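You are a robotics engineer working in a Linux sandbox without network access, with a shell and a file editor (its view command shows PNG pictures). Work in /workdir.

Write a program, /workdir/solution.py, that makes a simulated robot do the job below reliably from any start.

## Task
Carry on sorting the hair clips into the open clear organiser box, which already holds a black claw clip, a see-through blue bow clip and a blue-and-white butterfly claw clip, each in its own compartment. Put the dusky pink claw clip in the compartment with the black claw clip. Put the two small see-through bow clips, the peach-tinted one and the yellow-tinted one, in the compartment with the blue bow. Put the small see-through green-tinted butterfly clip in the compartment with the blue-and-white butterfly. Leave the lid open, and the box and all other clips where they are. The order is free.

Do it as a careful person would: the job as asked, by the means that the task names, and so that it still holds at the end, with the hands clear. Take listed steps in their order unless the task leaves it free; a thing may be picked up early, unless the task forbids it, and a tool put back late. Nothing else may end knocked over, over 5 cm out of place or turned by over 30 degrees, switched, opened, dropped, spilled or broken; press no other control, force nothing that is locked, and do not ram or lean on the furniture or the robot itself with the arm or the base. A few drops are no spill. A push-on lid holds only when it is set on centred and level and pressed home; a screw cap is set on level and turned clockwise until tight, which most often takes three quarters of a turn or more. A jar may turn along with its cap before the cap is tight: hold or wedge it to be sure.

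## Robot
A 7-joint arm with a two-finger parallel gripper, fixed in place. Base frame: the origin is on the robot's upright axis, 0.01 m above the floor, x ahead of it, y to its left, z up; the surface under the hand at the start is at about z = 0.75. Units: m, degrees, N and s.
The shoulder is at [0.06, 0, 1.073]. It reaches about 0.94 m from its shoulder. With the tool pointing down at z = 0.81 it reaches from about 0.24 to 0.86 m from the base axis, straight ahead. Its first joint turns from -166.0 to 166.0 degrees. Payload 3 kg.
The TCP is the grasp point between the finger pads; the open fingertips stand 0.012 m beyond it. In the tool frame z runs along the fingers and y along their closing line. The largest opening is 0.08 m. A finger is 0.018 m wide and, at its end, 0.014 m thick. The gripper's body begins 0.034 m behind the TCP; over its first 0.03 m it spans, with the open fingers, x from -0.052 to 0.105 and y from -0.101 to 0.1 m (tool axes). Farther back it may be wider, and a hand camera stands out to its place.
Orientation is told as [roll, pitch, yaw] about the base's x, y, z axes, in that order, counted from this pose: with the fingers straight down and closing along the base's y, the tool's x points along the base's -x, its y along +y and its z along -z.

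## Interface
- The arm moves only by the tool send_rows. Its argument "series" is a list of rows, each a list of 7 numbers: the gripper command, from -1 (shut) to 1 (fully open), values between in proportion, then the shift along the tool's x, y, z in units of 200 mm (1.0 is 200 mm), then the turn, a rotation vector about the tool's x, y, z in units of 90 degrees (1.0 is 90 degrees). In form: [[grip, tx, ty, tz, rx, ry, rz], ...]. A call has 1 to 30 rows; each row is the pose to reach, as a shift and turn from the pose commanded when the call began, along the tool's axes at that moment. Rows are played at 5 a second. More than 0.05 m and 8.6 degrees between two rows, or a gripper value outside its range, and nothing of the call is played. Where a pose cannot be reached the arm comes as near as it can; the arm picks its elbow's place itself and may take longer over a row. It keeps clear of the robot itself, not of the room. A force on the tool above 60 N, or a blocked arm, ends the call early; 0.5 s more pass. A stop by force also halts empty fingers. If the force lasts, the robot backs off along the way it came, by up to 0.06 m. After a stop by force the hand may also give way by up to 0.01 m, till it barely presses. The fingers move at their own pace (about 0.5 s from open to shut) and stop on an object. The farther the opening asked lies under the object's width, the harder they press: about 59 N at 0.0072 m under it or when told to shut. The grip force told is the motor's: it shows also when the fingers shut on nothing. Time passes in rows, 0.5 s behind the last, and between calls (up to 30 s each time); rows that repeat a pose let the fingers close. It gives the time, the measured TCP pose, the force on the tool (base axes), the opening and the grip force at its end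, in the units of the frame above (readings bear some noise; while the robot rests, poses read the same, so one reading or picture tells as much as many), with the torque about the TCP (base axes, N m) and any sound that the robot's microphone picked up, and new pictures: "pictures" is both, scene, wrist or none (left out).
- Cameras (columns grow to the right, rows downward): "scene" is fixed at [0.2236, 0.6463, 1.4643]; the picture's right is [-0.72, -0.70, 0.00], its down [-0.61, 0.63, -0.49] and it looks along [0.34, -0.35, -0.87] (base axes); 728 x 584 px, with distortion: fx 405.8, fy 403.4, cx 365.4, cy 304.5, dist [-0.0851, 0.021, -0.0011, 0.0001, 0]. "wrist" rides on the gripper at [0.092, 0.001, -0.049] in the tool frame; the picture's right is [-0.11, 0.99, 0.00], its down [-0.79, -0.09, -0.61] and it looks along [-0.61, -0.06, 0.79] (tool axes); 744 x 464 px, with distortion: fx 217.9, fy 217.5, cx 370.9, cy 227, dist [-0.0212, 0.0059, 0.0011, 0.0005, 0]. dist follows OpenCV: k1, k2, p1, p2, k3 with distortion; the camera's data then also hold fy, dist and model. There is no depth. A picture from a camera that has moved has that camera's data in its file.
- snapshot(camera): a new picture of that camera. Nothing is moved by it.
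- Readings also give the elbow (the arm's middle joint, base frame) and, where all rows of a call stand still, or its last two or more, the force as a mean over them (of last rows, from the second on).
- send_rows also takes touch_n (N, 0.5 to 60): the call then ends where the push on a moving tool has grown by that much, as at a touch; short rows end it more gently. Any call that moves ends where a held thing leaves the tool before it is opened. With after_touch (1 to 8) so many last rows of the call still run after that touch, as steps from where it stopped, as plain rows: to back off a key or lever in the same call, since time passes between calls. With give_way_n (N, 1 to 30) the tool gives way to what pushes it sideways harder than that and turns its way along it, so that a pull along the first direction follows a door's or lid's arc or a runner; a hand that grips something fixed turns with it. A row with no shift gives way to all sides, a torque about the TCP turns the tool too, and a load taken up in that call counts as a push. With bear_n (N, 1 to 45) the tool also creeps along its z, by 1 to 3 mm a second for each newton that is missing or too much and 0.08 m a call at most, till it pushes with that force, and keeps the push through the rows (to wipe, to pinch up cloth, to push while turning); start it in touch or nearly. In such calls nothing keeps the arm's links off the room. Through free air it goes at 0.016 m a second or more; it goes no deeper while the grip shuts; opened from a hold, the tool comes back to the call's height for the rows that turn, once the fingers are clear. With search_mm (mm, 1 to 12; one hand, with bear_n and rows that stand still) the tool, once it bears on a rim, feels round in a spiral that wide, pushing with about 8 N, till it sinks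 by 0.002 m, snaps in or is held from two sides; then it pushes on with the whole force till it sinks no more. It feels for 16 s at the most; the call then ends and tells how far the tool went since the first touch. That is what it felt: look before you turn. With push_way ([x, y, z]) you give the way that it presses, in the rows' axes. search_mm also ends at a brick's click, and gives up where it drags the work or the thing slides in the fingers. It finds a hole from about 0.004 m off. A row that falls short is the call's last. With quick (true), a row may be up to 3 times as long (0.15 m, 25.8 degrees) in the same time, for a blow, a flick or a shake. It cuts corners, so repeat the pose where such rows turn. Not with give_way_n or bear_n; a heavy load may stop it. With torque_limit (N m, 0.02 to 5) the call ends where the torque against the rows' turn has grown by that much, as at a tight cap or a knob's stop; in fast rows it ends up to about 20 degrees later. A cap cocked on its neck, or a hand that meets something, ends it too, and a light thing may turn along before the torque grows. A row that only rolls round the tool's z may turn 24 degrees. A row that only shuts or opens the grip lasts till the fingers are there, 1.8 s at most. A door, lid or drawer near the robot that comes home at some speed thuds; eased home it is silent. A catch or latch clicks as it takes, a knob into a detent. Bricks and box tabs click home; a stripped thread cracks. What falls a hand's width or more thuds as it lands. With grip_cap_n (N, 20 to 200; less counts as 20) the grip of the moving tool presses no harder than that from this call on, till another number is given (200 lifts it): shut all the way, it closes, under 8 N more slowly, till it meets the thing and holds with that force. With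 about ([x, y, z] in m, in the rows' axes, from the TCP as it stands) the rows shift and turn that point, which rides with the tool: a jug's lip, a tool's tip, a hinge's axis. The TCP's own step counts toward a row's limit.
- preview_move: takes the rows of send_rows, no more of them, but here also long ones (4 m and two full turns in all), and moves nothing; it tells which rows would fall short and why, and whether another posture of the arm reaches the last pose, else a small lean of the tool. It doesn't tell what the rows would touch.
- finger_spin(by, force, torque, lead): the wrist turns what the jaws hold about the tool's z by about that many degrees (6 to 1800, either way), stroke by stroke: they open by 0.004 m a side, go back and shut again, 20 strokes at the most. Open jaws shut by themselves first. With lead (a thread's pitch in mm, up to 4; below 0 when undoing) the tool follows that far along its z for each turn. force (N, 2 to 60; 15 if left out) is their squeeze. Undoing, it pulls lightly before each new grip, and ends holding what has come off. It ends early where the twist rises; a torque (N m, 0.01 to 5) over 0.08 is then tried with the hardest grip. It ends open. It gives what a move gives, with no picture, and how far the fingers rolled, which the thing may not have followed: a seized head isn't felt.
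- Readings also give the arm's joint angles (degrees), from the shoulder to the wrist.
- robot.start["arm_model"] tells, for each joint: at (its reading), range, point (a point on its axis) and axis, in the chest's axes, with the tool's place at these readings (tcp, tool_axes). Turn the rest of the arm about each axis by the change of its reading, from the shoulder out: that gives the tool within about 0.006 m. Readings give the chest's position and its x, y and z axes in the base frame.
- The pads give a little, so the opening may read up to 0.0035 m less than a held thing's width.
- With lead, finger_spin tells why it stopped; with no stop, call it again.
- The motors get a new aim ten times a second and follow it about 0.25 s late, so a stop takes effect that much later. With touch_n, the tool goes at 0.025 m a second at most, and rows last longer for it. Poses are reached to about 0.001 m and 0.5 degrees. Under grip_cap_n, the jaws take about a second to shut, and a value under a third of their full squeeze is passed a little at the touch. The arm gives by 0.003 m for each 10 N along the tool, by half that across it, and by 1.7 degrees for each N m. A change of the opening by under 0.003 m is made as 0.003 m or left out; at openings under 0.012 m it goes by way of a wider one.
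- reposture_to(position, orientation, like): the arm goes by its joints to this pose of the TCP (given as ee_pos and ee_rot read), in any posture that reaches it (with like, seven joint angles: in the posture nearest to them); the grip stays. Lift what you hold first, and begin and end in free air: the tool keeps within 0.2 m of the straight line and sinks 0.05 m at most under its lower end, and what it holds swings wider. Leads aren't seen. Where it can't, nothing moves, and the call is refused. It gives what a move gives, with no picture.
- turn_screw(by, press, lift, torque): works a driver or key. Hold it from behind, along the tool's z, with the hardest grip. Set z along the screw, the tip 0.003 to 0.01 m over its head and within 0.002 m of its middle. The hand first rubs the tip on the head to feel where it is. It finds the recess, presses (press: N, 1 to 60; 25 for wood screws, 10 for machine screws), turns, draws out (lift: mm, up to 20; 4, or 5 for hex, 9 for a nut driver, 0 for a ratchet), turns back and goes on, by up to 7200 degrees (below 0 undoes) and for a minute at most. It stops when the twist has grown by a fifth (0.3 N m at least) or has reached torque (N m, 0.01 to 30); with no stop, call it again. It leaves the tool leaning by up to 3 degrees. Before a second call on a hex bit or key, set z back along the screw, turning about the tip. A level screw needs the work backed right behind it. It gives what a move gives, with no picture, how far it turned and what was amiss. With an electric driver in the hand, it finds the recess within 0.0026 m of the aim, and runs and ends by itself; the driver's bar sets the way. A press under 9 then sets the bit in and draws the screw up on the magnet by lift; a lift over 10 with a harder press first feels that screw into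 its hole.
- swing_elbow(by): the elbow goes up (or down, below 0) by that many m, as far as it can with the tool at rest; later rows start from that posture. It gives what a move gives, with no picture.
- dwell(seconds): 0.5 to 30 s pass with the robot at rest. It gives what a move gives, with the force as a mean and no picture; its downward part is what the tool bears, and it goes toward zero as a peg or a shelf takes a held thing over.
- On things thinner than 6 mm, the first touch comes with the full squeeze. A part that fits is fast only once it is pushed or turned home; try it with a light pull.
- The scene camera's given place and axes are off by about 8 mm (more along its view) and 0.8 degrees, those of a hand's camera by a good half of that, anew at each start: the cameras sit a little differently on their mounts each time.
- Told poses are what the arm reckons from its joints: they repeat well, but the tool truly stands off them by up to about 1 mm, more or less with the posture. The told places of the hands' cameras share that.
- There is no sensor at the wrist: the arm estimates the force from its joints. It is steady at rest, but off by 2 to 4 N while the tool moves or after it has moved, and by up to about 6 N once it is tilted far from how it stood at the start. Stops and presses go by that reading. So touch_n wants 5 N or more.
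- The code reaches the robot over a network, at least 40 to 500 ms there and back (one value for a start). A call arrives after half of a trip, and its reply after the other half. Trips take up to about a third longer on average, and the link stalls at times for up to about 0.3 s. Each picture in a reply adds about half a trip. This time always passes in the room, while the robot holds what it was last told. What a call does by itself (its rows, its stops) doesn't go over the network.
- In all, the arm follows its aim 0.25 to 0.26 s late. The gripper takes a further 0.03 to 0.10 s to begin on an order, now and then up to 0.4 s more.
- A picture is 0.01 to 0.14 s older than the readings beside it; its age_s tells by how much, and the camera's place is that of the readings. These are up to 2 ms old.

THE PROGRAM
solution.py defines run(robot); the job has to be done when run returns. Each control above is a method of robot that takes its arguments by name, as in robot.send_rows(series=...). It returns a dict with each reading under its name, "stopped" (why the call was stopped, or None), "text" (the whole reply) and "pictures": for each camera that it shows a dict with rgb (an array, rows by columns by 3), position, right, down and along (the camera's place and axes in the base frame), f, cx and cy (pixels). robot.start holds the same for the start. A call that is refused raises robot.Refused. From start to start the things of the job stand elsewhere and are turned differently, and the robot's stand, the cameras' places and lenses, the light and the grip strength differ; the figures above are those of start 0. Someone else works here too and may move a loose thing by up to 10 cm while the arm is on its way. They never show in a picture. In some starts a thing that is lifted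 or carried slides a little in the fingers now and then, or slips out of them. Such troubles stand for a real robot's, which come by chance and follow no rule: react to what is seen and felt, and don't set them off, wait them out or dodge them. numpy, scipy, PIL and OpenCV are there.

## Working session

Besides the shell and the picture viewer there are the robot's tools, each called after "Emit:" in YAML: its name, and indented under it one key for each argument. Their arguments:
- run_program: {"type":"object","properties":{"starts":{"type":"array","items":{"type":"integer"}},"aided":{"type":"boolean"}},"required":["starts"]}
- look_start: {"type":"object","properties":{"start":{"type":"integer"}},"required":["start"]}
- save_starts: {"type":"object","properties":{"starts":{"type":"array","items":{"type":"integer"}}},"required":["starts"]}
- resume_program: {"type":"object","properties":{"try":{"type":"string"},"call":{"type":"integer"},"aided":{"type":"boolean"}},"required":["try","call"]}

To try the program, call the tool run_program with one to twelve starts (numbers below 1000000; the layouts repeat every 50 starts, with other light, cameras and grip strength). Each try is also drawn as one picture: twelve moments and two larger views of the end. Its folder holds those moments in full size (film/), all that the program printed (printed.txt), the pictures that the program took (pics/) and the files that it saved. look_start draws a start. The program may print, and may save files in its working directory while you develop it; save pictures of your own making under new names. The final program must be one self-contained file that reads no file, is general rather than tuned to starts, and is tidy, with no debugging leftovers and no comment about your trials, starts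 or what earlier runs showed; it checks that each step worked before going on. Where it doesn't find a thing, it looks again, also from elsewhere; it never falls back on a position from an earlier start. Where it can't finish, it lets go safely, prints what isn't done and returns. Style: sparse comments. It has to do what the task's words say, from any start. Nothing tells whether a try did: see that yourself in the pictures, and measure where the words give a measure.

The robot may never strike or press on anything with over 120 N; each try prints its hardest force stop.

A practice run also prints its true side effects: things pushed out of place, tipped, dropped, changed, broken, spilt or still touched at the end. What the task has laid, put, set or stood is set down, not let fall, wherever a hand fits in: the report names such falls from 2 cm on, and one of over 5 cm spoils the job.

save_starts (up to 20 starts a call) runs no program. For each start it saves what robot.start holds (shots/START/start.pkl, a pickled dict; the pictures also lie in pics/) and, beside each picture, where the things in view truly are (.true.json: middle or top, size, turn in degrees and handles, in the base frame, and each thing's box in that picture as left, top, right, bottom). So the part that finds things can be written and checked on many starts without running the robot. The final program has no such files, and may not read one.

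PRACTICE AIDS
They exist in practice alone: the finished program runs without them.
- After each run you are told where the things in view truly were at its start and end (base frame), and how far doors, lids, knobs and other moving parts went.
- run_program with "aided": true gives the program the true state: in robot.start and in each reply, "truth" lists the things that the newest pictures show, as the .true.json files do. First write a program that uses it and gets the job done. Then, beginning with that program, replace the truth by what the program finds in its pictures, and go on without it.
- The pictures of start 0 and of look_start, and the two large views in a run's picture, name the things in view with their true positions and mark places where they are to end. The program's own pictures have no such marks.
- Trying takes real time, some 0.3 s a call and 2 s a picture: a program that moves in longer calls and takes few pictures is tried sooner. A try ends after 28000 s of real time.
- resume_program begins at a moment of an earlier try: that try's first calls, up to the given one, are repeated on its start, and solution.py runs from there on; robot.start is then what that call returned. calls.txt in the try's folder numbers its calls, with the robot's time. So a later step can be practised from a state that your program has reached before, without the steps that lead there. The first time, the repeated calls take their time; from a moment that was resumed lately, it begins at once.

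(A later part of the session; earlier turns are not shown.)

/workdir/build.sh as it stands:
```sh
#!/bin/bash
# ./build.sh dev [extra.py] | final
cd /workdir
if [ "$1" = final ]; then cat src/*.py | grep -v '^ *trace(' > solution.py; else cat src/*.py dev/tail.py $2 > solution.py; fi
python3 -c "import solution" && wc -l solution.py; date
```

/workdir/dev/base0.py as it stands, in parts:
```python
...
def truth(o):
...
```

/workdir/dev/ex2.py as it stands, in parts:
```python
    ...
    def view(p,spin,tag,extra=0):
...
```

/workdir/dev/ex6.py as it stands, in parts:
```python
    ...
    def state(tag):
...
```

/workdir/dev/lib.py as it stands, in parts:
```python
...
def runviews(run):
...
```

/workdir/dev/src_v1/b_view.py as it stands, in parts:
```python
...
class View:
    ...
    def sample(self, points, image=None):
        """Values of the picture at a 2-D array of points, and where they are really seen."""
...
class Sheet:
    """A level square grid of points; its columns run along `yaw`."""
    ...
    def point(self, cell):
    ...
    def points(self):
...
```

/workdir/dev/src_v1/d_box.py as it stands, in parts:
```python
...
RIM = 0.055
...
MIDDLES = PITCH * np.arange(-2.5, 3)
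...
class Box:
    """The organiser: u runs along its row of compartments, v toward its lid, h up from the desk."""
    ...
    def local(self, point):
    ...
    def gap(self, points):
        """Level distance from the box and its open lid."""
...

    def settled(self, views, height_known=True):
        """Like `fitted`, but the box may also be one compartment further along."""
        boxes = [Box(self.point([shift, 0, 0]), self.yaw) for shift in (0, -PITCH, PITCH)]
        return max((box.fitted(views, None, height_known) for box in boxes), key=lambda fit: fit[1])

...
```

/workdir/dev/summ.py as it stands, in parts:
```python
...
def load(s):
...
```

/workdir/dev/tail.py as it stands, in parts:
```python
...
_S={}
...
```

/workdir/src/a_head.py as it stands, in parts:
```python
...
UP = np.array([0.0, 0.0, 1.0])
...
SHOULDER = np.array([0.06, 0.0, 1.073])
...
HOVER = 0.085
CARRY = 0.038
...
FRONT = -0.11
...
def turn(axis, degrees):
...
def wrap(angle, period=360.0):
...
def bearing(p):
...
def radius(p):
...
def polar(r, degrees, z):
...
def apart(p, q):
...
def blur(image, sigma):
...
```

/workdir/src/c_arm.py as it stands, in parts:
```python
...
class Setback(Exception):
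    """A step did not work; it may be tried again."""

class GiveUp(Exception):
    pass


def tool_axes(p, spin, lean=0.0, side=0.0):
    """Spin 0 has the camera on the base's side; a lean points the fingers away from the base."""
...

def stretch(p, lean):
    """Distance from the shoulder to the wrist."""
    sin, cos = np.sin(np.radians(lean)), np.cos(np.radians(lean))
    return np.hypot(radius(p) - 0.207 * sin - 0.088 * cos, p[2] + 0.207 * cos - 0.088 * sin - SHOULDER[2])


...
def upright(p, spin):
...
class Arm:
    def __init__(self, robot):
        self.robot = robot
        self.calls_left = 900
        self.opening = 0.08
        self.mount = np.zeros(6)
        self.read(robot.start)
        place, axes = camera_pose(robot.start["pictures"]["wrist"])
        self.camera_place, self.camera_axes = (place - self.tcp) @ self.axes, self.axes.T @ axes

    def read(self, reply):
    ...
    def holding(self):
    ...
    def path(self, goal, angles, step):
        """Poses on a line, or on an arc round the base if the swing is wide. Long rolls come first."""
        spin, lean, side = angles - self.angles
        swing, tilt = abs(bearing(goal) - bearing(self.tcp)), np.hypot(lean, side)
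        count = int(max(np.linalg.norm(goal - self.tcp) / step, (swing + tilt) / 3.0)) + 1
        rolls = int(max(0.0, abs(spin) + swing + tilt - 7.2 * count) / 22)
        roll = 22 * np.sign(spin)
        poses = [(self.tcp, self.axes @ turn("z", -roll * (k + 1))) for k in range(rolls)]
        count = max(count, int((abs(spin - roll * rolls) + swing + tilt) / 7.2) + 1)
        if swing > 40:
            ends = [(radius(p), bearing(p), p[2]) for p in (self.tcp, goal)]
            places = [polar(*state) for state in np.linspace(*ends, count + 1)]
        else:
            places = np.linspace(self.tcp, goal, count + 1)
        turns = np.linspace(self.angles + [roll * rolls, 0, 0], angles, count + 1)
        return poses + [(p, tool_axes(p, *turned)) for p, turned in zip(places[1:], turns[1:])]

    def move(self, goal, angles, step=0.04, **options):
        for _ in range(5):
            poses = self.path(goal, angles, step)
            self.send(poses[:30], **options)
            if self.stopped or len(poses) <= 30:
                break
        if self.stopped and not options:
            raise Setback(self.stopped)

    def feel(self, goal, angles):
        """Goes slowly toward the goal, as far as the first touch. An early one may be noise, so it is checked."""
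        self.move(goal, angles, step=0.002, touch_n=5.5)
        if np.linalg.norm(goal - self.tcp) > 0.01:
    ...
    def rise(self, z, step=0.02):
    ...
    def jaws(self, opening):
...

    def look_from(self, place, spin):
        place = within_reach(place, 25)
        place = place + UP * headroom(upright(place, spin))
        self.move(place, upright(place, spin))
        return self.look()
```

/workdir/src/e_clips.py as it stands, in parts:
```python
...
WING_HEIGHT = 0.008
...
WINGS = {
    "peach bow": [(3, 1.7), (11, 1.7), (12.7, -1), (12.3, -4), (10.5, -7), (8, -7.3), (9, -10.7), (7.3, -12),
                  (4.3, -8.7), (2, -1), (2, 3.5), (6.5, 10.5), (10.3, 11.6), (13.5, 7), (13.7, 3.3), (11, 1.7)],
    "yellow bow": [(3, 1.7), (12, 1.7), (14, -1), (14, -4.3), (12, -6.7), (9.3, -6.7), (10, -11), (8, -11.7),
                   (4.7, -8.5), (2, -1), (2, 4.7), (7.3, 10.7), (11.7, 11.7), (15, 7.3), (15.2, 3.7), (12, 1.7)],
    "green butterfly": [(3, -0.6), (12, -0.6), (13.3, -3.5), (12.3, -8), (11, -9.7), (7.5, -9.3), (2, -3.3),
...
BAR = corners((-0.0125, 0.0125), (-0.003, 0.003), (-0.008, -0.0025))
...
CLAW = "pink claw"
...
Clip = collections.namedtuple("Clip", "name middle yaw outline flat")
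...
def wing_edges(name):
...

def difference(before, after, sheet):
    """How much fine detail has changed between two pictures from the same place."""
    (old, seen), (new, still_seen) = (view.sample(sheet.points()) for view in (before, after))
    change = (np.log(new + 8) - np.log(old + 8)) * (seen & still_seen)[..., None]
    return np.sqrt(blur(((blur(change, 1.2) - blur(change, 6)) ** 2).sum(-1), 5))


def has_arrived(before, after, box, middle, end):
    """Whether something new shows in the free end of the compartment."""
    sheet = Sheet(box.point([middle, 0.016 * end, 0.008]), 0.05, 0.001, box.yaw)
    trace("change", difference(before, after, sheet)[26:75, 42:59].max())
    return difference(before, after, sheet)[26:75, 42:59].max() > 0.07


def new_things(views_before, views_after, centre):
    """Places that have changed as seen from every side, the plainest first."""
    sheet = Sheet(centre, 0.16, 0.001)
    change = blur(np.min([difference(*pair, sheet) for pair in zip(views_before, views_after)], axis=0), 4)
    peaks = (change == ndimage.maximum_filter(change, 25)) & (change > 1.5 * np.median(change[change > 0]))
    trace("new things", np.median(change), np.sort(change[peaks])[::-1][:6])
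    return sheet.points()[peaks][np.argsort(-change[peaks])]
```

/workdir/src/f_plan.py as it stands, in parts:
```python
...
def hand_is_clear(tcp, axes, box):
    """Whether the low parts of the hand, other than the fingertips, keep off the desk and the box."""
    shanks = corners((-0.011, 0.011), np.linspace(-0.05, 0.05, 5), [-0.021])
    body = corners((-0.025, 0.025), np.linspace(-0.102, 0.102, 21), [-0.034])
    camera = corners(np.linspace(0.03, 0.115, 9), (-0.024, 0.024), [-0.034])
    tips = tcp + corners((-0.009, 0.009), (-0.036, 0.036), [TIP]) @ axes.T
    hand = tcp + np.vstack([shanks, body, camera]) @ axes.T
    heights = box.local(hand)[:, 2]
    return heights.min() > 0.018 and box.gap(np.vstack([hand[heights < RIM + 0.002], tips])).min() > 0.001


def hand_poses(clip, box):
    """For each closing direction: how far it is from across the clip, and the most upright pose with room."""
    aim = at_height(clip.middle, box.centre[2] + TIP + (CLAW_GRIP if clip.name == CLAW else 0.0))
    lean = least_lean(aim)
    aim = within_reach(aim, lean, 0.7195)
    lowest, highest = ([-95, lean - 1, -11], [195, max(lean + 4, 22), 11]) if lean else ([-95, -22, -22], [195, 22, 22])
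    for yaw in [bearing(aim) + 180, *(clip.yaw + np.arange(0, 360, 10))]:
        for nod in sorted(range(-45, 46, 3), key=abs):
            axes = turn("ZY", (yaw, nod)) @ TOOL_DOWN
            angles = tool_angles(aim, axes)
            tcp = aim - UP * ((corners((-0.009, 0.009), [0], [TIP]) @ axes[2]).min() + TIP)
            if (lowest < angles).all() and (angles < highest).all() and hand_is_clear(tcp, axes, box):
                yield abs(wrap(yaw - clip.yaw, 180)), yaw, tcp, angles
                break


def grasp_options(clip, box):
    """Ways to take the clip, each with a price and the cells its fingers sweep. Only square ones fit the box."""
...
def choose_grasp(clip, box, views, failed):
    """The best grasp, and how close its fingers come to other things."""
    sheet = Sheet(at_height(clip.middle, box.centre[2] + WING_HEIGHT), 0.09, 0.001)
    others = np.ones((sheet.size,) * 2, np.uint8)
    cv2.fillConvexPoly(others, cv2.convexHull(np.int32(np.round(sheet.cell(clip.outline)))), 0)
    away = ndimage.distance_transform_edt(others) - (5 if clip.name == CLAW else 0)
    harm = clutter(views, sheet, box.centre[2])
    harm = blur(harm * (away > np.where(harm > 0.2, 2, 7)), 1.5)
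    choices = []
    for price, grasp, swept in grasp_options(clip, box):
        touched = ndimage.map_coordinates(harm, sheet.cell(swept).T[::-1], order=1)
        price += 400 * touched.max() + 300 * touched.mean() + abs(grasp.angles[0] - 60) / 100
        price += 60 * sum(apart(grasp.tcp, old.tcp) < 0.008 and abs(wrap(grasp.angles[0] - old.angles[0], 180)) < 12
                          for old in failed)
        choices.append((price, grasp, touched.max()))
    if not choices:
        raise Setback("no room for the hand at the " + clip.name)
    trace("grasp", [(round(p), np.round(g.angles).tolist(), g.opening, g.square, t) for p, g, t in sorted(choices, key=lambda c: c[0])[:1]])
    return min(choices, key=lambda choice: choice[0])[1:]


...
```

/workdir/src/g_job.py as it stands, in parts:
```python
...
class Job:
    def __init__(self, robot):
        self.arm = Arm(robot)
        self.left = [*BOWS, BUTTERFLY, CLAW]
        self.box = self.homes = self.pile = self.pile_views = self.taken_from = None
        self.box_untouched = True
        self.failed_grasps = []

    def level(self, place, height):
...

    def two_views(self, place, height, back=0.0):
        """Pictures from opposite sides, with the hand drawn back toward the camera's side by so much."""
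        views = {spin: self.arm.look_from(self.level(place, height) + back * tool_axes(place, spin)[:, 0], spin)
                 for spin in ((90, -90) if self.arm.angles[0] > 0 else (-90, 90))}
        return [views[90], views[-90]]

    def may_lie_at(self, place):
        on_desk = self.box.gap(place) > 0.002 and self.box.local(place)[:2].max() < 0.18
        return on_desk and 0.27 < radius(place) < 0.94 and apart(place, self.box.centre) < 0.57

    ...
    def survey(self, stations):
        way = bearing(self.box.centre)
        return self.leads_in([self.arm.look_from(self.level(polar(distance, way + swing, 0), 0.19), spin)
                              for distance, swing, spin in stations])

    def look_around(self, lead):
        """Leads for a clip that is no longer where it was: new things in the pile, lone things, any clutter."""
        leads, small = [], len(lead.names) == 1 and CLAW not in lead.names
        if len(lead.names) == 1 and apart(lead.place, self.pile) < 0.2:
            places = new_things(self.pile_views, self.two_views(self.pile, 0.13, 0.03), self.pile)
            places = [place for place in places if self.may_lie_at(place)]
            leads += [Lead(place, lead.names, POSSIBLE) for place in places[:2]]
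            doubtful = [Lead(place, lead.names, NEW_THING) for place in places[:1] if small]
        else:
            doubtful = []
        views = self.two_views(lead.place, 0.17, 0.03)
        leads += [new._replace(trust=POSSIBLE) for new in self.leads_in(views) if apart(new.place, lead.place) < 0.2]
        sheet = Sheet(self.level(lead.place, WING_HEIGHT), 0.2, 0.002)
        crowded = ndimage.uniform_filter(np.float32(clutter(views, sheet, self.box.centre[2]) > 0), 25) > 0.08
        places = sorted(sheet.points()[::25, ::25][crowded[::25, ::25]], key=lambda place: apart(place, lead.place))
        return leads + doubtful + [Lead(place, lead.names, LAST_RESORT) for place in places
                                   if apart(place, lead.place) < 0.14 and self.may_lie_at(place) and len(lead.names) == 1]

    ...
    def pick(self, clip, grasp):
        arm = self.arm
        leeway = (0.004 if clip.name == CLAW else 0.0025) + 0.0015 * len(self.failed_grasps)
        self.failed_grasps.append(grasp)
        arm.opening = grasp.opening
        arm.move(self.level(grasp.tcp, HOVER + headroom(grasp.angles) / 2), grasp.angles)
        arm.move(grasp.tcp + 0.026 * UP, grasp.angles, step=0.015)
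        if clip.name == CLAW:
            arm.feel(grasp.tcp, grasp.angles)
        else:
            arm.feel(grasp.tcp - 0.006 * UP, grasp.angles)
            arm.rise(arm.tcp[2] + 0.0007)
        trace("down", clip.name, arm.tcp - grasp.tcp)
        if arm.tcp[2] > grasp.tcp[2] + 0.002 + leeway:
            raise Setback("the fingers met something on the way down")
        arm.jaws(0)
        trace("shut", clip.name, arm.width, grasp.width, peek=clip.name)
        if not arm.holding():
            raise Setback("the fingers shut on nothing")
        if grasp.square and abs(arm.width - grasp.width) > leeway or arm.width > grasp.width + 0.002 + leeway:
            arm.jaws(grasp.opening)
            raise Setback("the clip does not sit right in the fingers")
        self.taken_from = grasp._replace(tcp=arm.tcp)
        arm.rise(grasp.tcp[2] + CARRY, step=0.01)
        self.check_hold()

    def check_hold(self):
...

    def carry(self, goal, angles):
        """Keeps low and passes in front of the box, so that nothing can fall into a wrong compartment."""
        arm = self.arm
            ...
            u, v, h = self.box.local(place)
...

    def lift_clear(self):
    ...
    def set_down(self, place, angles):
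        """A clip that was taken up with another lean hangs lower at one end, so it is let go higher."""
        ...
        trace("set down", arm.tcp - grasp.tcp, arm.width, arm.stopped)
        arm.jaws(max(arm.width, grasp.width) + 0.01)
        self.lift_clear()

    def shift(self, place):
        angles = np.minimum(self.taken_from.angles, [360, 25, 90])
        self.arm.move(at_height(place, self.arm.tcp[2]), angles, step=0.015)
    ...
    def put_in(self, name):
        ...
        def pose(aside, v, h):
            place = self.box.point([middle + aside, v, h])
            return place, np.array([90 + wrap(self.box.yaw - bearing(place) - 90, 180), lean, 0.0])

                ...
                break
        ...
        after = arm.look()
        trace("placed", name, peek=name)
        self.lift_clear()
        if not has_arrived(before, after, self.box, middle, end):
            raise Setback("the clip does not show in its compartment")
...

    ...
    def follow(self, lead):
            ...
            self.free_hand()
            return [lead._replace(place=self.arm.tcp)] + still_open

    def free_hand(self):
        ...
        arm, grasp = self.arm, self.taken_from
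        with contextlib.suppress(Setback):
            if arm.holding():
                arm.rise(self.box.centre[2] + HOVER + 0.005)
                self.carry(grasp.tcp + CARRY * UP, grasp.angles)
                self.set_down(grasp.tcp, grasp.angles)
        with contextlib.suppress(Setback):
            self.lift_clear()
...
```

View /workdir/dev/m.png

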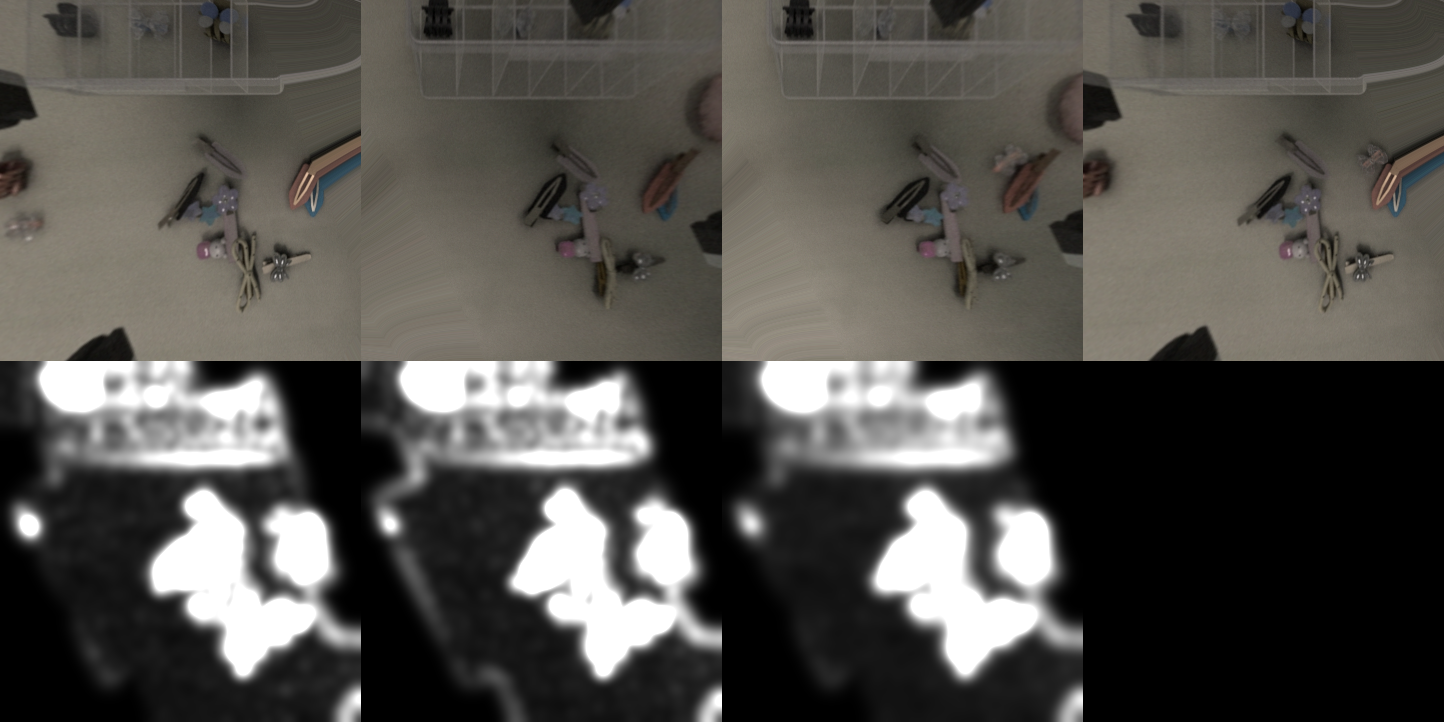

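```bash
cd /workdir/dev && cat > t34.py <<'E'
from lib import *
def detail(view,sheet):
    flat,seen=view.sample(sheet.points()); logs=np.log(flat+8)
    return blur(logs,1.2)-blur(logs,6),seen
def novelty(a,b,sheet,play):
    (old,s0),(new,s1)=detail(a,sheet),detail(b,sheet); seen=np.float32(s0&s1)
    least=np.min([blur(((new-np.roll(old,s,(0,1)))**2).sum(-1)*seen,5) for s in itertools.product(range(-play,play+1),repeat=2)],0)
    return least,blur((new**2).sum(-1)*seen,5),blur((old**2).sum(-1)*seen,5)
ims=[]
for run in sorted(os.path.basename(d) for d in glob.glob('/workdir/runs/01[67]_*')):
    l,V,box=runviews(run); A=[v for v in V if v.tag=='do'][:2]; c=box.point([0.01,FRONT-0.025,WING_HEIGHT]); sheet=Sheet(c,0.18,0.001,box.yaw)
    st=open(f'/workdir/runs/{run}/state.txt').read().splitlines(); done=set()
    for s in st:
        if 'new things' not in s: continue
        k=int(s.split()[1][1:]); B=[min(V[k-2:k],key=lambda v:np.linalg.norm(v.told_place-a.told_place)) for a in A]
        T={**B[0].truth,**B[1].truth}; tr=[(n[:3],np.round(box.local(T[n+' hair clip']['centre'])[:2]*1e3)) for n in WINGS if n+' hair clip' in T]
        tr=[(n,p) for n,p in tr if abs(p[0]-10)<170 and -300<p[1]<-55 and not any(apart(box.local(a.truth[m]['centre'])*1e3,p)<5 for a in A for m in a.truth if m.startswith(n) and 'centre' in a.truth[m])]
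        if not tr or str(tr) in done: continue
        done.add(str(tr)); out=[]
        N=[novelty(a,b,sheet,4) for a,b in zip(A,B)]
        for name,M in (('old',[difference(a,b,sheet) for a,b in zip(A,B)]),('shift',[np.sqrt(n[0]) for n in N]),('rel',[np.sqrt(n[0]/(n[1]+n[2]+.1**2)) for n in N])):
            ch=blur(np.min(M,0),4); pk=(ch==ndimage.maximum_filter(ch,25))&(ch>0); P=box.local(sheet.points()[pk][np.argsort(-ch[pk])])*1e3; val=np.sort(ch[pk])[::-1]
            ok=P[:,1]<-56; P,val=P[ok],val[ok]
            r=[i for i,p in enumerate(P) if any(apart(p,q)<20 for n,q in tr)]
            out.append('%s r%s %.2f/%.2f'%(name,r[:1],val[r[0]] if r else 0,val[[i for i in range(len(P)) if i not in r][0]]))
        print(run[4:],k,tr,*out)
E
python3 t34.py
```

```text
start13 20 [('pea', array([-133., -130.]))] old r[0] 0.14/0.08 shift r[0] 0.09/0.08 rel r[0] 0.66/0.14
start22 19 [('pea', array([ -96., -196.]))] old r[0] 0.13/0.11 shift r[0] 0.13/0.11 rel r[0] 0.76/0.29
start114 21 [('pea', array([ 118., -113.]))] old r[2] 0.16/0.60 shift r[1] 0.15/0.29 rel r[0] 0.75/0.39
start115 30 [('yel', array([ 175., -245.]))] old r[] 0.00/0.28 shift r[] 0.00/0.15 rel r[] 0.00/0.49
start118 22 [('pea', array([-142., -200.]))] old r[11] 0.06/0.12 shift r[11] 0.04/0.09 rel r[1] 0.38/0.47
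start121 37 [('yel', array([ -23., -113.])), ('gre', array([-86., -72.]))] old r[2] 0.09/0.17 shift r[1] 0.09/0.12 rel r[0] 0.65/0.52
start125 37 [('yel', array([  -6., -171.]))] old r[] 0.00/0.17 shift r[] 0.00/0.10 rel r[] 0.00/0.20
```

```bash
cd /workdir/dev && cat > t35.py <<'E'
from lib import *
def difference2(before, after, sheet, play):
    (old, seen), (new, still_seen) = (view.sample(sheet.points()) for view in (before, after))
    old, new = ((blur(logs, 1.2) - blur(logs, 6)) * (seen & still_seen)[..., None] for logs in np.log([old + 8, new + 8]))
    misfit = np.min([blur(((new - np.roll(old, shift, (0, 1))) ** 2).sum(-1), 5)
                     for shift in itertools.product(range(-play, play + 1), repeat=2)], axis=0)
    return np.sqrt(misfit / (blur((old ** 2 + new ** 2).sum(-1), 5) + 0.01))
for run in sorted(os.path.basename(d) for d in glob.glob('/workdir/runs/01[67]_*')):
    l,V,box=runviews(run); st=open(f'/workdir/runs/{run}/state.txt').read().splitlines(); out=[]
    for s in st:
        if ' placed ' not in s: continue
        k=int(s.split()[1][1:]); name=' '.join(s.split()[3:5]); P=[v for v in V[:k] if v.tag=='put_in'][-2:]
        u=MIDDLES[np.abs(MIDDLES-box.local(P[0].tcp)[0]).argmin()]; t=P[1].truth.get(name+' hair clip'); h=box.local(t['centre'])*1e3 if t else [0,0,-1]
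        sheet=Sheet(box.point([u,-0.016,0.008]),0.05,0.001,box.yaw)
        out.append('%s h%.0f %.2f %.2f'%(name[:2],h[2],difference(*P,sheet)[26:75,42:59].max(),difference2(*P,sheet,3)[26:75,42:59].max()))
    print(run[9:],' | '.join(out))
E
python3 t35.py
```

```text
0 pe h10 0.13 0.76 | ye h11 0.19 0.75 | gr h11 0.09 0.60 | pi h9 0.26 0.82
13 ye h7 0.23 0.87 | gr h9 0.12 0.74 | pi h9 0.24 0.83 | pe h18 0.24 0.84
22 pe h9 0.16 0.87 | ye h10 0.21 0.85 | gr h8 0.28 0.91 | pi h8 0.18 0.83
60 pe h10 0.14 0.79 | ye h16 0.15 0.77 | gr h8 0.12 0.72 | pi h14 0.27 0.91
62 pe h11 0.16 0.85 | ye h8 0.20 0.86 | gr h10 0.13 0.71 | pi h10 0.18 0.80
101 pe h9 0.16 0.84 | gr h8 0.15 0.80
104 pe h10 0.12 0.75 | ye h9 0.21 0.79 | gr h9 0.08 0.58 | pi h9 0.24 0.89
107 pe h10 0.05 0.10 | ye h7 0.25 0.66
114 ye h10 0.13 0.70 | gr h9 0.15 0.81 | pi h16 0.27 0.81
115 pe h11 0.11 0.72 | ye h10 0.20 0.76 | gr h10 0.14 0.77 | pi h10 0.29 0.84
117 pe h10 0.15 0.79 | ye h10 0.21 0.82 | gr h9 0.14 0.80 | pi h9 0.22 0.84
118 pe h10 0.14 0.73 | ye h19 0.28 0.97 | gr h8 0.21 0.82 | pi h10 0.35 1.01
121 pe h10 0.13 0.76 | ye h69 0.04 0.31 | ye h11 0.29 0.94
124 pe h12 0.16 0.84 | ye h22 0.18 0.79 | gr h9 0.16 0.85 | pi h10 0.21 0.85
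125 pe h9 0.18 0.90 | ye h71 0.04 0.22 | gr h9 0.24 0.93 | pi h9 0.18 0.80
128 pe h9 0.12 0.75 | ye h10 0.14 0.72 | gr h9 0.10 0.67 | pi h9 0.24 0.81
129 pe h9 0.13 0.78 | ye h14 0.21 0.66 | gr h9 0.15 0.72 | pi h9 0.24 0.81
```

```bash
cd /workdir && cp -r src dev/src_v2 && python3 - <<'E'
import re
def sub(fn,a,b):
    s=open(fn).read(); assert s.count(a)==1,(fn,a,s.count(a)); open(fn,'w').write(s.replace(a,b))
f='src/c_arm.py'
sub(f,'''class GiveUp(Exception):''','''class DeadEnd(Setback):
    """A step that would fail in the same way again."""


class GiveUp(Exception):''')
sub(f,'''def stretch(p, lean):
    """Distance from the shoulder to the wrist."""
    sin, cos = np.sin(np.radians(lean)), np.cos(np.radians(lean))
    return np.hypot(radius(p) - 0.207 * sin - 0.088 * cos, p[2] + 0.207 * cos - 0.088 * sin - SHOULDER[2])
''','''def stretch(p, lean, side=0.0):
    """Distance from the shoulder to the wrist."""
    out, up, lean = radius(p), p[2] - SHOULDER[2], np.radians(lean)
    along = (out * np.sin(lean) - up * np.cos(lean)) * np.cos(np.radians(side))
    return np.hypot(along - 0.207, np.sqrt(out ** 2 + up ** 2 - along ** 2) - 0.088)
''')
sub(f,'''        self.calls_left = 900
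''','''        self.calls_left, self.bumps_left = 900, 4
''')
sub(f,'''        """Poses on a line, or on an arc round the base if the swing is wide. Long rolls come first."""
        spin, lean, side = angles - self.angles
        swing, tilt = abs(bearing(goal) - bearing(self.tcp)), np.hypot(lean, side)
        count = int(max(np.linalg.norm(goal - self.tcp) / step, (swing + tilt) / 3.0)) + 1
''','''        """Poses on a line, or on an arc where the line passes close to the base. Long rolls come first."""
        ends = np.array([(radius(p), bearing(p), p[2]) for p in (self.tcp, goal)])
        out, swing, up = np.ptp(ends, axis=0)
        spin, lean, side = angles - self.angles
        length, tilt = np.linalg.norm([out, ends[:, 0].max() * np.radians(swing), up]), np.hypot(lean, side)
        count = int(max(length / step, (swing + tilt) / 3.0)) + 1
''')
sub(f,'''        if swing > 40:
            ends = [(radius(p), bearing(p), p[2]) for p in (self.tcp, goal)]
            places = [polar(*state) for state in np.linspace(*ends, count + 1)]
        else:
            places = np.linspace(self.tcp, goal, count + 1)
        turns = np.linspace(self.angles + [roll * rolls, 0, 0], angles, count + 1)
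        return poses + [(p, tool_axes(p, *turned)) for p, turned in zip(places[1:], turns[1:])]
''','''        line, arc = np.linspace(self.tcp, goal, count + 1), [polar(*state) for state in np.linspace(*ends, count + 1)]
        turns = np.linspace(self.angles + [roll * rolls, 0, 0], angles, count + 1)
        axes = [tool_axes(p, *turned) for p, turned in zip(arc, turns)]
        return poses + list(zip(line if min(map(radius, line)) > 0.33 else arc, axes))[1:]
''')
sub(f,'''        if self.stopped and not options:
            raise Setback(self.stopped)
''','''        if self.stopped and not options:
            if "held thing" in self.stopped:
                raise Setback("the clip has slipped out")
            self.bumps_left -= 1
            raise (DeadEnd if self.bumps_left > 0 else GiveUp)("the hand met something")
''')
f='src/d_box.py'
sub(f,'''    def settled(self''','''    def wall_gap(self, points):
        """Least distance from the wall behind the lid, to which the box need not stand square."""
        u, v, _ = self.local(points).T
        return 0.2 + np.minimum(0.12 * u, -0.4 * u) - v

    def settled(self''')
f='src/e_clips.py'
s=open(f).read(); i=s.index('def difference(')
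s=s[:i]+'''def difference(before, after, sheet):
    """The share of fine detail that has changed between two pictures from one place. Small shifts don't count."""
    (old, seen), (new, still_seen) = (view.sample(sheet.points()) for view in (before, after))
    old, new = ((blur(logs, 1.2) - blur(logs, 6)) * (seen & still_seen)[..., None] for logs in np.log([old + 8, new + 8]))
    misfit = np.min([blur(((new - np.roll(old, shift, (0, 1))) ** 2).sum(-1), 5)
                     for shift in itertools.product(range(-3, 4), repeat=2)], axis=0)
    return np.sqrt(misfit / (blur((old ** 2 + new ** 2).sum(-1), 5) + 0.01))


def has_arrived(before, after, box, middle, end):
    """Whether something new shows in the free end of the compartment."""
    sheet = Sheet(box.point([middle, 0.016 * end, 0.008]), 0.05, 0.001, box.yaw)
    trace("change", difference(before, after, sheet)[26:75, 42:59].max())
    return difference(before, after, sheet)[26:75, 42:59].max() > 0.42


def new_things(views_before, views_after, centre):
    """Places that have changed as seen from every side, the plainest first."""
    sheet = Sheet(centre, 0.2, 0.001)
    change = blur(np.min([difference(*pair, sheet) for pair in zip(views_before, views_after)], axis=0), 4)
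    peaks = (change == ndimage.maximum_filter(change, 25)) & (change > 0.25)
    trace("new things", np.sort(change[peaks])[::-1][:6])
    return sheet.points()[peaks][np.argsort(-change[peaks])]
'''
open(f,'w').write(s)
f='src/f_plan.py'
sub(f,'''keep off the desk and the box."""''','''keep off the desk, the box and the wall."""''')
sub(f,'''    return heights.min() > 0.018 and box.gap(np.vstack([hand[heights < RIM + 0.002], tips])).min() > 0.001
''','''    low = np.vstack([hand[heights < RIM + 0.002], tips])
    return heights.min() > 0.018 and box.gap(low).min() > 0.001 and box.wall_gap(hand).min() > 0
''')
sub(f,'''    lowest, highest = ([-95, lean - 1, -11], [195, max(lean + 4, 22), 11]) if lean else ([-95, -22, -22], [195, 22, 22])
    for yaw in [bearing(aim) + 180, *(clip.yaw + np.arange(0, 360, 10))]:
''','''    longest = max(stretch(aim, lean - 1), 0.715)
    lowest, highest = [-110, -22, -28], [200, max(lean + 4, np.interp(radius(aim), (0.5, 0.6), (22, 37))), 28]
    for yaw in [bearing(aim) + 180, *(box.yaw + np.arange(0, 360, 90)), *(clip.yaw + np.arange(0, 360, 10))]:
''')
sub(f,'''            if (lowest < angles).all() and (angles < highest).all() and hand_is_clear(tcp, axes, box):
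''','''            reached = (lowest < angles).all() and (angles < highest).all() and stretch(aim, *angles[1:]) <= longest
            if reached and hand_is_clear(tcp, axes, box):
''')
E
cd dev && cat > t36.py <<'E'
from lib import *
trace=lambda *a,**k:None
def mk(p,yaw):
    e=[np.linspace(edge[:-1], edge[1:], 5).reshape(-1, 3) for edge in [*wing_edges('peach bow'), BAR]]
    return Clip('peach bow',p,yaw,p+np.vstack(e)@turn('z',yaw).T,True)
from multiprocessing import Pool
def one(run):
    m,c,y=pickle.load(open(f'/workdir/runs/{run}/cal.pkl','rb')); box=Box(c,y); out=['%s r=%.2f rel=%.0f'%(run[9:],radius(c),wrap(y+90-bearing(c)))]
    for v in (.14,.08,.02,-.03,-.068,-.078,-.09,-.11):
        s=''
        for u in (-.4,-.3,-.22,-.18,-.16,-.145,-.132,-.09,-.03,.03,.09,.132,.15,.18):
            p=box.point([u,v,.008])
            if box.gap(p)==0: s+='#'; continue
            if radius(p)>.93: s+=' '; continue
            o=list(grasp_options(mk(p,y+35),box)); s+='X' if not o else 's' if any(g.square for _,g,_ in o) else str(int(min(np.hypot(*g.angles[1:]) for _,g,_ in o)//10))
        out.append('%4.0f %s'%(v*1e3,s))
    return [o.ljust(22) for o in out]
if __name__=='__main__':
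    R=Pool(6).map(one,['017_start101','017_start121','017_start114','017_start104','016_start22','017_start125'])
    for row in zip(*R): print(*row)
E
nproc; time python3 t36.py
cat > t37.py <<'E'
from lib import *
for run in sorted(os.path.basename(d) for d in glob.glob('/workdir/runs/01[67]_*')):
    l,V,box=runviews(run); T={}
    for v in V[::-1]: T.update(v.truth)
    print(run[9:],'r%.2f'%radius(box.centre),[(*np.round(box.local(T[n+' hair clip']['centre'])[:2]*100).astype(int).tolist(),) for n in [*WINGS,CLAW]],'minwall %.2f'%min(box.wall_gap(T[n+' hair clip']['centre']) for n in [*WINGS,CLAW]),'survey %.2f'%min(box.wall_gap(v.tcp) for v in V if v.tag=='survey'))
E
python3 t37.py
```

```text
2
101 r=0.71 rel=-21     121 r=0.76 rel=-3      114 r=0.73 rel=-21     104 r=0.73 rel=-1      22 r=0.76 rel=-18      125 r=0.74 rel=-20    
 140    XXXX####XXX     140    XXXX####XXX     140    XXXX####XXX     140  XXXXXX####XXX     140        ####XXX     140     XXX####XXX   
  80  X4XXXX####XXX      80  43XXXX####XXX      80   XXXXX####XXX      80 4323XXX####XXX      80   XXXXX####XXX      80   XXXXX####XXX   
  20  311XXX####X00      20 411000X####X00      20  41XXXX####X00      20 2ss000X####X00      20  43XXXX####X00      20  42XXXX####X00   
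 -30 41sss12####200     -30 1ssss02####200     -30 X2sss12####200     -30 sssss02####200     -30  3110XX####200     -30 X2sss12####200   
 -68 4ssssss2XX2sss     -68 sssssss2XX2sss     -68 4ssssss2XX2sss     -68 sssssss2XX2sss     -68 41sssss2XX2sss     -68 4ssssss2XX2sss   
 -78 3ssssss0000sss     -78 sssssss0000sss     -78 4ssssss0000sss     -78 sssssss0000sss     -78 41sssss0000sss     -78 4ssssss0000sss   
 -90 2ssssss0000sss     -90 sssssss0000sss     -90 4ssssss0000sss     -90 sssssss0000sss     -90 4ssssss0000sss     -90 3ssssss0000sss   
-110 2ssssss000ssss    -110 sssssss000ssss    -110 2ssssss000ssss    -110 sssssss000ssss    -110 3ssssss000ssss    -110 3ssssss000ssss   
0 r0.72 [(-35, 2), (-40, -2), (-34, -21), (-20, -10)] minwall 0.14 survey 0.20
13 r0.76 [(-13, -20), (-41, -4), (-33, -6), (-20, -9)] minwall 0.19 survey 0.23
22 r0.76 [(-15, -20), (-8, -26), (-38, -7), (-17, -12)] minwall 0.23 survey 0.25
60 r0.71 [(-22, -16), (-29, -22), (-39, -12), (-22, -6)] minwall 0.23 survey 0.17
62 r0.72 [(-25, -20), (-19, -19), (-32, -9), (-19, -11)] minwall 0.26 survey 0.20
101 r0.71 [(-19, -33), (-6, -27), (-31, -20), (-16, -13)] minwall 0.31 survey 0.20
104 r0.73 [(-21, -9), (-29, -11), (-35, 2), (-22, -1)] minwall 0.14 survey 0.17
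107 r0.69 [(-34, 13), (-29, 30), (-30, 41), (-26, 18)] minwall -0.24 survey -0.21
114 r0.73 [(-15, -18), (-39, -11), (-33, -18), (-17, -13)] minwall 0.26 survey 0.22
115 r0.74 [(-37, -12), (12, -28), (-18, -26), (-24, -9)] minwall 0.26 survey 0.19
117 r0.73 [(-17, -22), (-38, 1), (-35, -15), (-22, -7)] minwall 0.14 survey 0.20
118 r0.81 [(-6, -21), (-37, -17), (-40, 5), (-22, -2)] minwall 0.10 survey 0.19
121 r0.76 [(-21, -14), (2, -30), (-13, -12), (-20, -8)] minwall 0.26 survey 0.18
124 r0.69 [(-6, -23), (-43, -2), (-41, -6), (-21, -7)] minwall 0.16 survey 0.17
125 r0.74 [(-26, -22), (-35, -3), (-16, -18), (-18, -8)] minwall 0.18 survey 0.22
128 r0.74 [(-29, -29), (-37, -8), (-7, -34), (-19, -12)] minwall 0.23 survey 0.21
129 r0.74 [(-15, -1), (-28, -25), (-16, -19), (-16, -9)] minwall 0.19 survey 0.19
real	0m33.944s
user	1m6.633s
sys	0m0.169s
```

```bash
cd /workdir && python3 - <<'E'
def sub(fn,a,b):
    s=open(fn).read(); assert s.count(a)==1,(fn,a,s.count(a)); open(fn,'w').write(s.replace(a,b))
f='src/g_job.py'
sub(f,'''self.pile_views = self.taken_from = None
        self.box_untouched = True
''','''self.pile_views = self.in_hand = self.taken_from = None
        self.box_untouched, self.wedged = True, False
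''')
sub(f,'''    def two_views(self, place, height, back=0.0):''','''    def look_from(self, place, spin):
        return self.arm.look_from(place - self.box.axes[:, 1] * max(0.125 - self.box.wall_gap(place), 0), spin)

    def two_views(self, place, height, back=0.0):''')
sub(f,'''{spin: self.arm.look_from(self.level''','''{spin: self.look_from(self.level''')
sub(f,'''[self.arm.look_from(self.level(polar(distance''','''[self.look_from(self.level(polar(distance''')
sub(f,'''        on_desk = self.box.gap(place) > 0.002 and self.box.local(place)[:2].max() < 0.18
''','''        on_desk = self.box.gap(place) > 0.002 and self.box.wall_gap(place) > 0.04 and self.box.local(place)[0] < 0.19
''')
sub(f,'''for place in places[:2]]''','''for place in places[:4]]''')
sub(f,'''        if clip.name == CLAW:
            arm.feel(grasp.tcp, grasp.angles)
        else:
            arm.feel(grasp.tcp - 0.006 * UP, grasp.angles)
            arm.rise(arm.tcp[2] + 0.0007)
''','''        arm.feel(grasp.tcp - (0.0 if clip.name == CLAW else 0.006) * UP, grasp.angles)
''')
sub(f,'''        self.taken_from = grasp._replace(tcp=arm.tcp)
''','''        self.in_hand, self.taken_from = clip.name, grasp._replace(tcp=arm.tcp)
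''')
sub(f,'''    def carry(self, goal, angles):''','''    def check_release(self):
        self.arm.jaws(0)
        self.wedged = self.arm.holding()
        if self.wedged:
            raise Setback("the clip is wedged in a pad")

    def prise_loose(self):
        """Bends a wedged clip up on the front rim of its own compartment, with each finger inside in turn."""
        arm = self.arm
        place = self.box.point([self.homes[self.in_hand][0], -0.075, HOVER])
        angles = upright(place, self.spin_across(place))
        self.carry(place, angles)
        arm.jaws(0.06)
        for turned in (angles, angles - [180, 0, 0]):
            arm.move(place, turned)
            arm.move(self.level(place, RIM + 0.002), turned, step=0.002, touch_n=25)
            trace("lowered", self.box.local(arm.tcp), arm.stopped, peek=self.in_hand)
            arm.rise(place[2])
        trace("prised", peek=self.in_hand)
        arm.jaws(0)
        trace("folded", arm.width, peek=self.in_hand)
        self.wedged = False
        self.check_hold()

    def spin_across(self, place):
        """The spin at which the fingers close along the compartments."""
        return 90 + wrap(self.box.yaw - bearing(place) - 90, 180)

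    def carry(self, goal, angles):''')
sub(f,'''        arm.jaws(max(arm.width, grasp.width) + 0.01)
        self.lift_clear()
''','''        arm.jaws(max(arm.width, grasp.width) + 0.01)
        arm.rise(arm.tcp[2] + CARRY)
        self.check_release()
        self.lift_clear()
''')
sub(f,'''np.array([90 + wrap(self.box.yaw - bearing(place) - 90, 180), lean, 0.0])''','''np.array([self.spin_across(place), lean, 0.0])''')
sub(f,'''        trace("placed", name, peek=name)
''','''        trace("placed", name, peek=name)
        self.check_release()
''')
sub(f,'''            return [lead._replace(place=self.arm.tcp)] + still_open
''','''            return still_open if isinstance(setback, DeadEnd) else [lead._replace(place=self.arm.tcp)] + still_open
''')
sub(f,'''        with contextlib.suppress(Setback):
            if arm.holding():
                arm.rise(self.box.centre[2] + HOVER + 0.005)
                self.carry(grasp.tcp + CARRY * UP, grasp.angles)
                self.set_down(grasp.tcp, grasp.angles)
''','''        for _ in range(3):
            with contextlib.suppress(Setback):
                if arm.holding():
                    arm.rise(self.box.centre[2] + HOVER + 0.005)
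                    if self.wedged:
                        self.prise_loose()
                    self.carry(grasp.tcp + CARRY * UP, grasp.angles)
                    self.set_down(grasp.tcp, grasp.angles)
''')
sub('src/f_plan.py','raise Setback("no room','raise DeadEnd("no room')
E
cat > dev/ex11.py <<'E'

_jaws=Arm.jaws; _pick=Job.pick; _n=collections.Counter()
def _p(s,clip,grasp):
    _n[clip.name]+=1; _S['lift']=clip.name!=CLAW and _n[clip.name]==1
    try: _pick(s,clip,grasp)
    finally: _S['lift']=False
def _j(s,o):
    if o==0 and _S.get('lift'): s.rise(s.tcp[2]+.0024)
    _jaws(s,o)
Job.pick=_p; Arm.jaws=_j
E
./build.sh dev dev/ex11.py
```

```text
1200 solution.py
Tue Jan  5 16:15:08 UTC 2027
```

Emit:
run_program:
  starts: [104,117,129]
  aided: true

```text
start 104: the program ran to its end; ended at 675 s after 366 calls; force stops 0; side effects: none; picture: runs/021_start104/film.png
truly, at the start (base frame, m): pink claw hair clip middle [0.731, 0.358, 0.758], turned -31.0 degrees; organiser box first compartment top [0.76, 0.234, 0.755], turned -80.0 degrees; peach bow hair clip middle [0.647, 0.336, 0.759], turned 176.0 degrees; organiser box third compartment top [0.773, 0.16, 0.755], turned -80.0 degrees; green butterfly hair clip middle [0.738, 0.488, 0.759], turned 5.0 degrees; organiser box fifth compartment top [0.786, 0.086, 0.755], turned -80.0 degrees; yellow bow hair clip middle [0.621, 0.411, 0.759], turned -119.0 degrees; white plush rabbit middle [0.59, -0.041, 0.769]; pink plush hair clip jaw middle [0.682, -0.037, 0.786], turned to -0.0 degrees (shut 0.0, open 24.0); pink plush hair clip middle [0.686, -0.037, 0.782], turned -5.0 degrees; pink flat hair clip jaw middle [0.608, 0.06, 0.764], turned to -0.0 degrees (shut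 0.0, open 26.0); blue flat hair clip jaw middle [0.604, 0.053, 0.758], turned to -0.0 degrees (shut 0.0, open 26.0); pink flat hair clip middle [0.602, 0.064, 0.759], turned 148.0 degrees; blue flat hair clip middle [0.596, 0.054, 0.753], turned 170.0 degrees; silver bow hair clip middle [0.526, 0.096, 0.759], turned -68.0 degrees; pink plush middle [0.691, -0.027, 0.765]
truly, at the end (base frame, m): pink claw hair clip middle [0.743, 0.229, 0.766], turned 9.0 degrees; organiser box first compartment top [0.751, 0.232, 0.755], turned -80.0 degrees; peach bow hair clip middle [0.746, 0.158, 0.762], turned -128.0 degrees; organiser box third compartment top [0.764, 0.159, 0.755], turned -80.0 degrees; green butterfly hair clip middle [0.764, 0.081, 0.762], turned -83.0 degrees; organiser box fifth compartment top [0.777, 0.085, 0.755], turned -80.0 degrees; yellow bow hair clip middle [0.759, 0.157, 0.769], turned 173.0 degrees; clear organiser box middle [0.764, 0.14, 0.78], turned -80.0 degrees; blue bow hair clip middle [0.784, 0.163, 0.768], turned -76.0 degrees; yellow bow hair clip jaw middle [0.758, 0.153, 0.764], turned to -0.0 degrees (shut 0.0, open 24.0); pink claw hair clip jaw middle [0.737, 0.232, 0.778], turned to -0.0 degrees (shut 0.0, open 52.0); blue butterfly claw hair clip jaw middle [0.792, 0.087, 0.779], turned to -0.0 degrees (shut 0.0, open 52.0); yellow box handle middle [0.846, 0.154, 0.783], turned to 0.4 degrees (shut 0.0, open 90.0); black claw hair clip jaw middle [0.775, 0.237, 0.77], turned to -0.0 degrees (shut 0.0, open 52.0); organiser box lid middle [0.87, 0.158, 0.784], turned to 194.0 degrees (shut 0.0, open 194.0); blue butterfly claw hair clip middle [0.792, 0.086, 0.765], turned -100.0 degrees
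truly, parts that move: pink plush hair clip jaw turns from 0 (shut) to 24 (open) degrees: -0 at the start, -0 to -0 on the way, -0 at the end; pink flat hair clip jaw turns from 0 (shut) to 26 (open) degrees: -0 at the start, -0 to -0 on the way, -0 at the end; blue flat hair clip jaw turns from 0 (shut) to 26 (open) degrees: -0 at the start, -0 to -0 on the way, -0 at the end; pink basket left handle turns from 0 (shut) to 100 (open) degrees: -0 at the start, -0 to -0 on the way, -0 at the end; stapler arm turns from 0 (shut) to 9 (open) degrees: -0 at the start, -0 to -0 on the way, -0 at the end; pink claw hair clip jaw turns from 0 (shut) to 52 (open) degrees: -0 at the start, -0 to -0 on the way, -0 at the end; black flat hair clip jaw turns from 0 (shut) to 26 (open) degrees: -0 at the start, -0 to -0 on the way, -0 at the end; black claw hair clip jaw turns from 0 (shut) to 52 (open) degrees: -0 at the start, -0 to -0 on the way, -0 at the end
Trying again: the clip is wedged in a pad
Trying again: the clip does not sit right in the fingers

start 117: the program ran to its end; ended at 589 s after 358 calls; force stops 0; side effects: none; picture: runs/021_start117/film.png
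truly, at the start (base frame, m): pink claw hair clip middle [0.621, 0.499, 0.766], turned -14.0 degrees; organiser box first compartment top [0.71, 0.383, 0.763], turned -79.0 degrees; peach bow hair clip middle [0.484, 0.415, 0.766], turned 136.0 degrees; organiser box third compartment top [0.723, 0.309, 0.763], turned -79.0 degrees; green butterfly hair clip middle [0.515, 0.61, 0.766], turned 104.0 degrees; organiser box fifth compartment top [0.737, 0.235, 0.763], turned -79.0 degrees; silver bow hair clip middle [0.47, 0.223, 0.767], turned -29.0 degrees; cream spotted bow hair clip middle [0.525, 0.234, 0.768], turned 7.0 degrees; pink bear hair clip middle [0.548, 0.269, 0.767], turned -82.0 degrees; black flat hair clip jaw middle [0.588, 0.298, 0.775], turned to -0.0 degrees (shut 0.0, open 26.0); blue star hair clip middle [0.583, 0.279, 0.766], turned -93.0 degrees; long pale pink hair clip middle [0.571, 0.251, 0.766], turned 8.0 degrees; black flat hair clip middle [0.594, 0.294, 0.771], turned -31.0 degrees; pink claw hair clip jaw middle [0.621, 0.502, 0.779], turned to -0.0 degrees (shut 0.0, open 52.0)
truly, at the end (base frame, m): pink claw hair clip middle [0.692, 0.377, 0.769], turned 2.0 degrees; organiser box first compartment top [0.706, 0.381, 0.763], turned -80.0 degrees; peach bow hair clip middle [0.71, 0.306, 0.767], turned -88.0 degrees; organiser box third compartment top [0.719, 0.307, 0.763], turned -80.0 degrees; green butterfly hair clip middle [0.708, 0.231, 0.767], turned 170.0 degrees; organiser box fifth compartment top [0.732, 0.234, 0.763], turned -80.0 degrees; yellow bow hair clip middle [0.69, 0.301, 0.77], turned 90.0 degrees; pink plush hair clip jaw middle [0.684, 0.105, 0.793], turned to -0.0 degrees (shut 0.0, open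 24.0); white plush rabbit middle [0.595, 0.079, 0.776]; pink plush hair clip middle [0.688, 0.105, 0.789], turned 9.0 degrees; pink plush middle [0.69, 0.116, 0.773]; pink flat hair clip jaw middle [0.61, 0.203, 0.771], turned to -0.0 degrees (shut 0.0, open 26.0); pink flat hair clip middle [0.605, 0.198, 0.766], turned -128.0 degrees; blue flat hair clip middle [0.614, 0.191, 0.761], turned -106.0 degrees; blue flat hair clip jaw middle [0.616, 0.198, 0.765], turned to -0.0 degrees (shut 0.0, open 26.0); lilac flower hair clip middle [0.599, 0.254, 0.773], turned 19.0 degrees
truly, parts that move: black flat hair clip jaw turns from 0 (shut) to 26 (open) degrees: -0 at the start, -0 to -0 on the way, -0 at the end; pink claw hair clip jaw turns from 0 (shut) to 52 (open) degrees: -0 at the start, -0 to -0 on the way, -0 at the end; frosted flat hair clip jaw turns from 0 (shut) to 26 (open) degrees: -0 at the start, -0 to -0 on the way, -0 at the end; clear shell hair clip jaw turns from 0 (shut) to 24 (open) degrees: -0 at the start, -0 to -0 on the way, -0 at the end; blue star hair clip jaw turns from 0 (shut) to 24 (open) degrees: -0 at the start, -0 to -0 on the way, -0 at the end; pink flat hair clip jaw turns from 0 (shut) to 26 (open) degrees: -0 at the start, -0 to -0 on the way, -0 at the end; blue butterfly claw hair clip jaw turns from 0 (shut) to 52 (open) degrees: -0 at the start, -0 to -0 on the way, -0 at the end; yellow box handle turns from 0 (shut) to 90 (open) degrees: 0.3 at the start, 0.3 to 0.3 on the way, 0.3 at the end
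Trying again: the clip is wedged in a pad
Trying again: the clip is wedged in a pad
Trying again: the clip has slipped out
Not done: the green butterfly clip was not seen to end in its compartment.

start 129: the program ran to its end; ended at 1293 s after 575 calls; force stops 0; side effects: peach bow hair clip was let fall 3 cm into its place; green butterfly hair clip was let fall 4 cm into its place; picture: runs/021_start129/film.png
truly, at the start (base frame, m): pink claw hair clip middle [0.705, 0.238, 0.76], turned -32.0 degrees; organiser box first compartment top [0.795, 0.174, 0.756], turned -88.0 degrees; peach bow hair clip middle [0.781, 0.23, 0.76], turned -88.0 degrees; organiser box third compartment top [0.797, 0.099, 0.756], turned -88.0 degrees; green butterfly hair clip middle [0.605, 0.233, 0.76], turned 129.0 degrees; organiser box fifth compartment top [0.799, 0.024, 0.756], turned -88.0 degrees; yellow bow hair clip middle [0.542, 0.355, 0.76], turned 17.0 degrees
truly, at the end (base frame, m): organiser box third compartment top [0.785, 0.1, 0.756], turned -87.0 degrees; green butterfly hair clip middle [0.769, 0.03, 0.767], turned 161.0 degrees; organiser box fifth compartment top [0.788, 0.025, 0.756], turned -87.0 degrees; yellow bow hair clip middle [0.657, 0.074, 0.762], turned -160.0 degrees; white tissue middle [0.729, 0.706, 0.754], its own corners [[0.679, 0.788, 0.754], [0.688, 0.618, 0.754], [0.778, 0.623, 0.754], [0.769, 0.793, 0.754]], 100% lying open; purple tissue pack middle [0.837, 0.703, 0.778]; water bottle middle [0.653, 0.879, 0.86], turned -75.0 degrees; clear shell hair clip jaw middle [0.686, 0.37, 0.754], turned to -0.0 degrees (shut 0.0, open 24.0); clear shell hair clip middle [0.686, 0.367, 0.76], turned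 -106.0 degrees; panda phone stand middle [0.952, 0.753, 0.796], turned -86.0 degrees
truly, parts that move: yellow bow hair clip jaw turns from 0 (shut) to 24 (open) degrees: -0 at the start, -0 to -0 on the way, -0 at the end; clear shell hair clip jaw turns from 0 (shut) to 24 (open) degrees: -0 at the start, -0 to -0 on the way, -0 at the end; pink claw hair clip jaw turns from 0 (shut) to 52 (open) degrees: -0 at the start, -0 to -0 on the way, -0 at the end; black flat hair clip jaw turns from 0 (shut) to 26 (open) degrees: -0 at the start, -0 to -0 on the way, -0 at the end; black claw hair clip jaw turns from 0 (shut) to 52 (open) degrees: -0 at the start, -0 to -0 on the way, -0 at the end; blue butterfly claw hair clip jaw turns from 0 (shut) to 52 (open) degrees: -0 at the start, -0 to -0 on the way, -0 at the end; yellow box handle turns from 0 (shut) to 90 (open) degrees: 0.3 at the start, 0.3 to 0.5 on the way, 0.5 at the end; organiser box lid turns from 0 (shut) to 194 (open) degrees: 194 at the start, 194 to 194 on the way, 194 at the end
Trying again: the clip has slipped out
Trying again: the clip is wedged in a pad
Trying again: the clip has slipped out
Trying again: the fingers met something on the way down
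Trying again: the fingers met something on the way down
Trying again: the clip is wedged in a pad
Not done: the peach bow clip was not seen to end in its compartment.
Not done: the yellow bow clip was not seen to end in its compartment.
```

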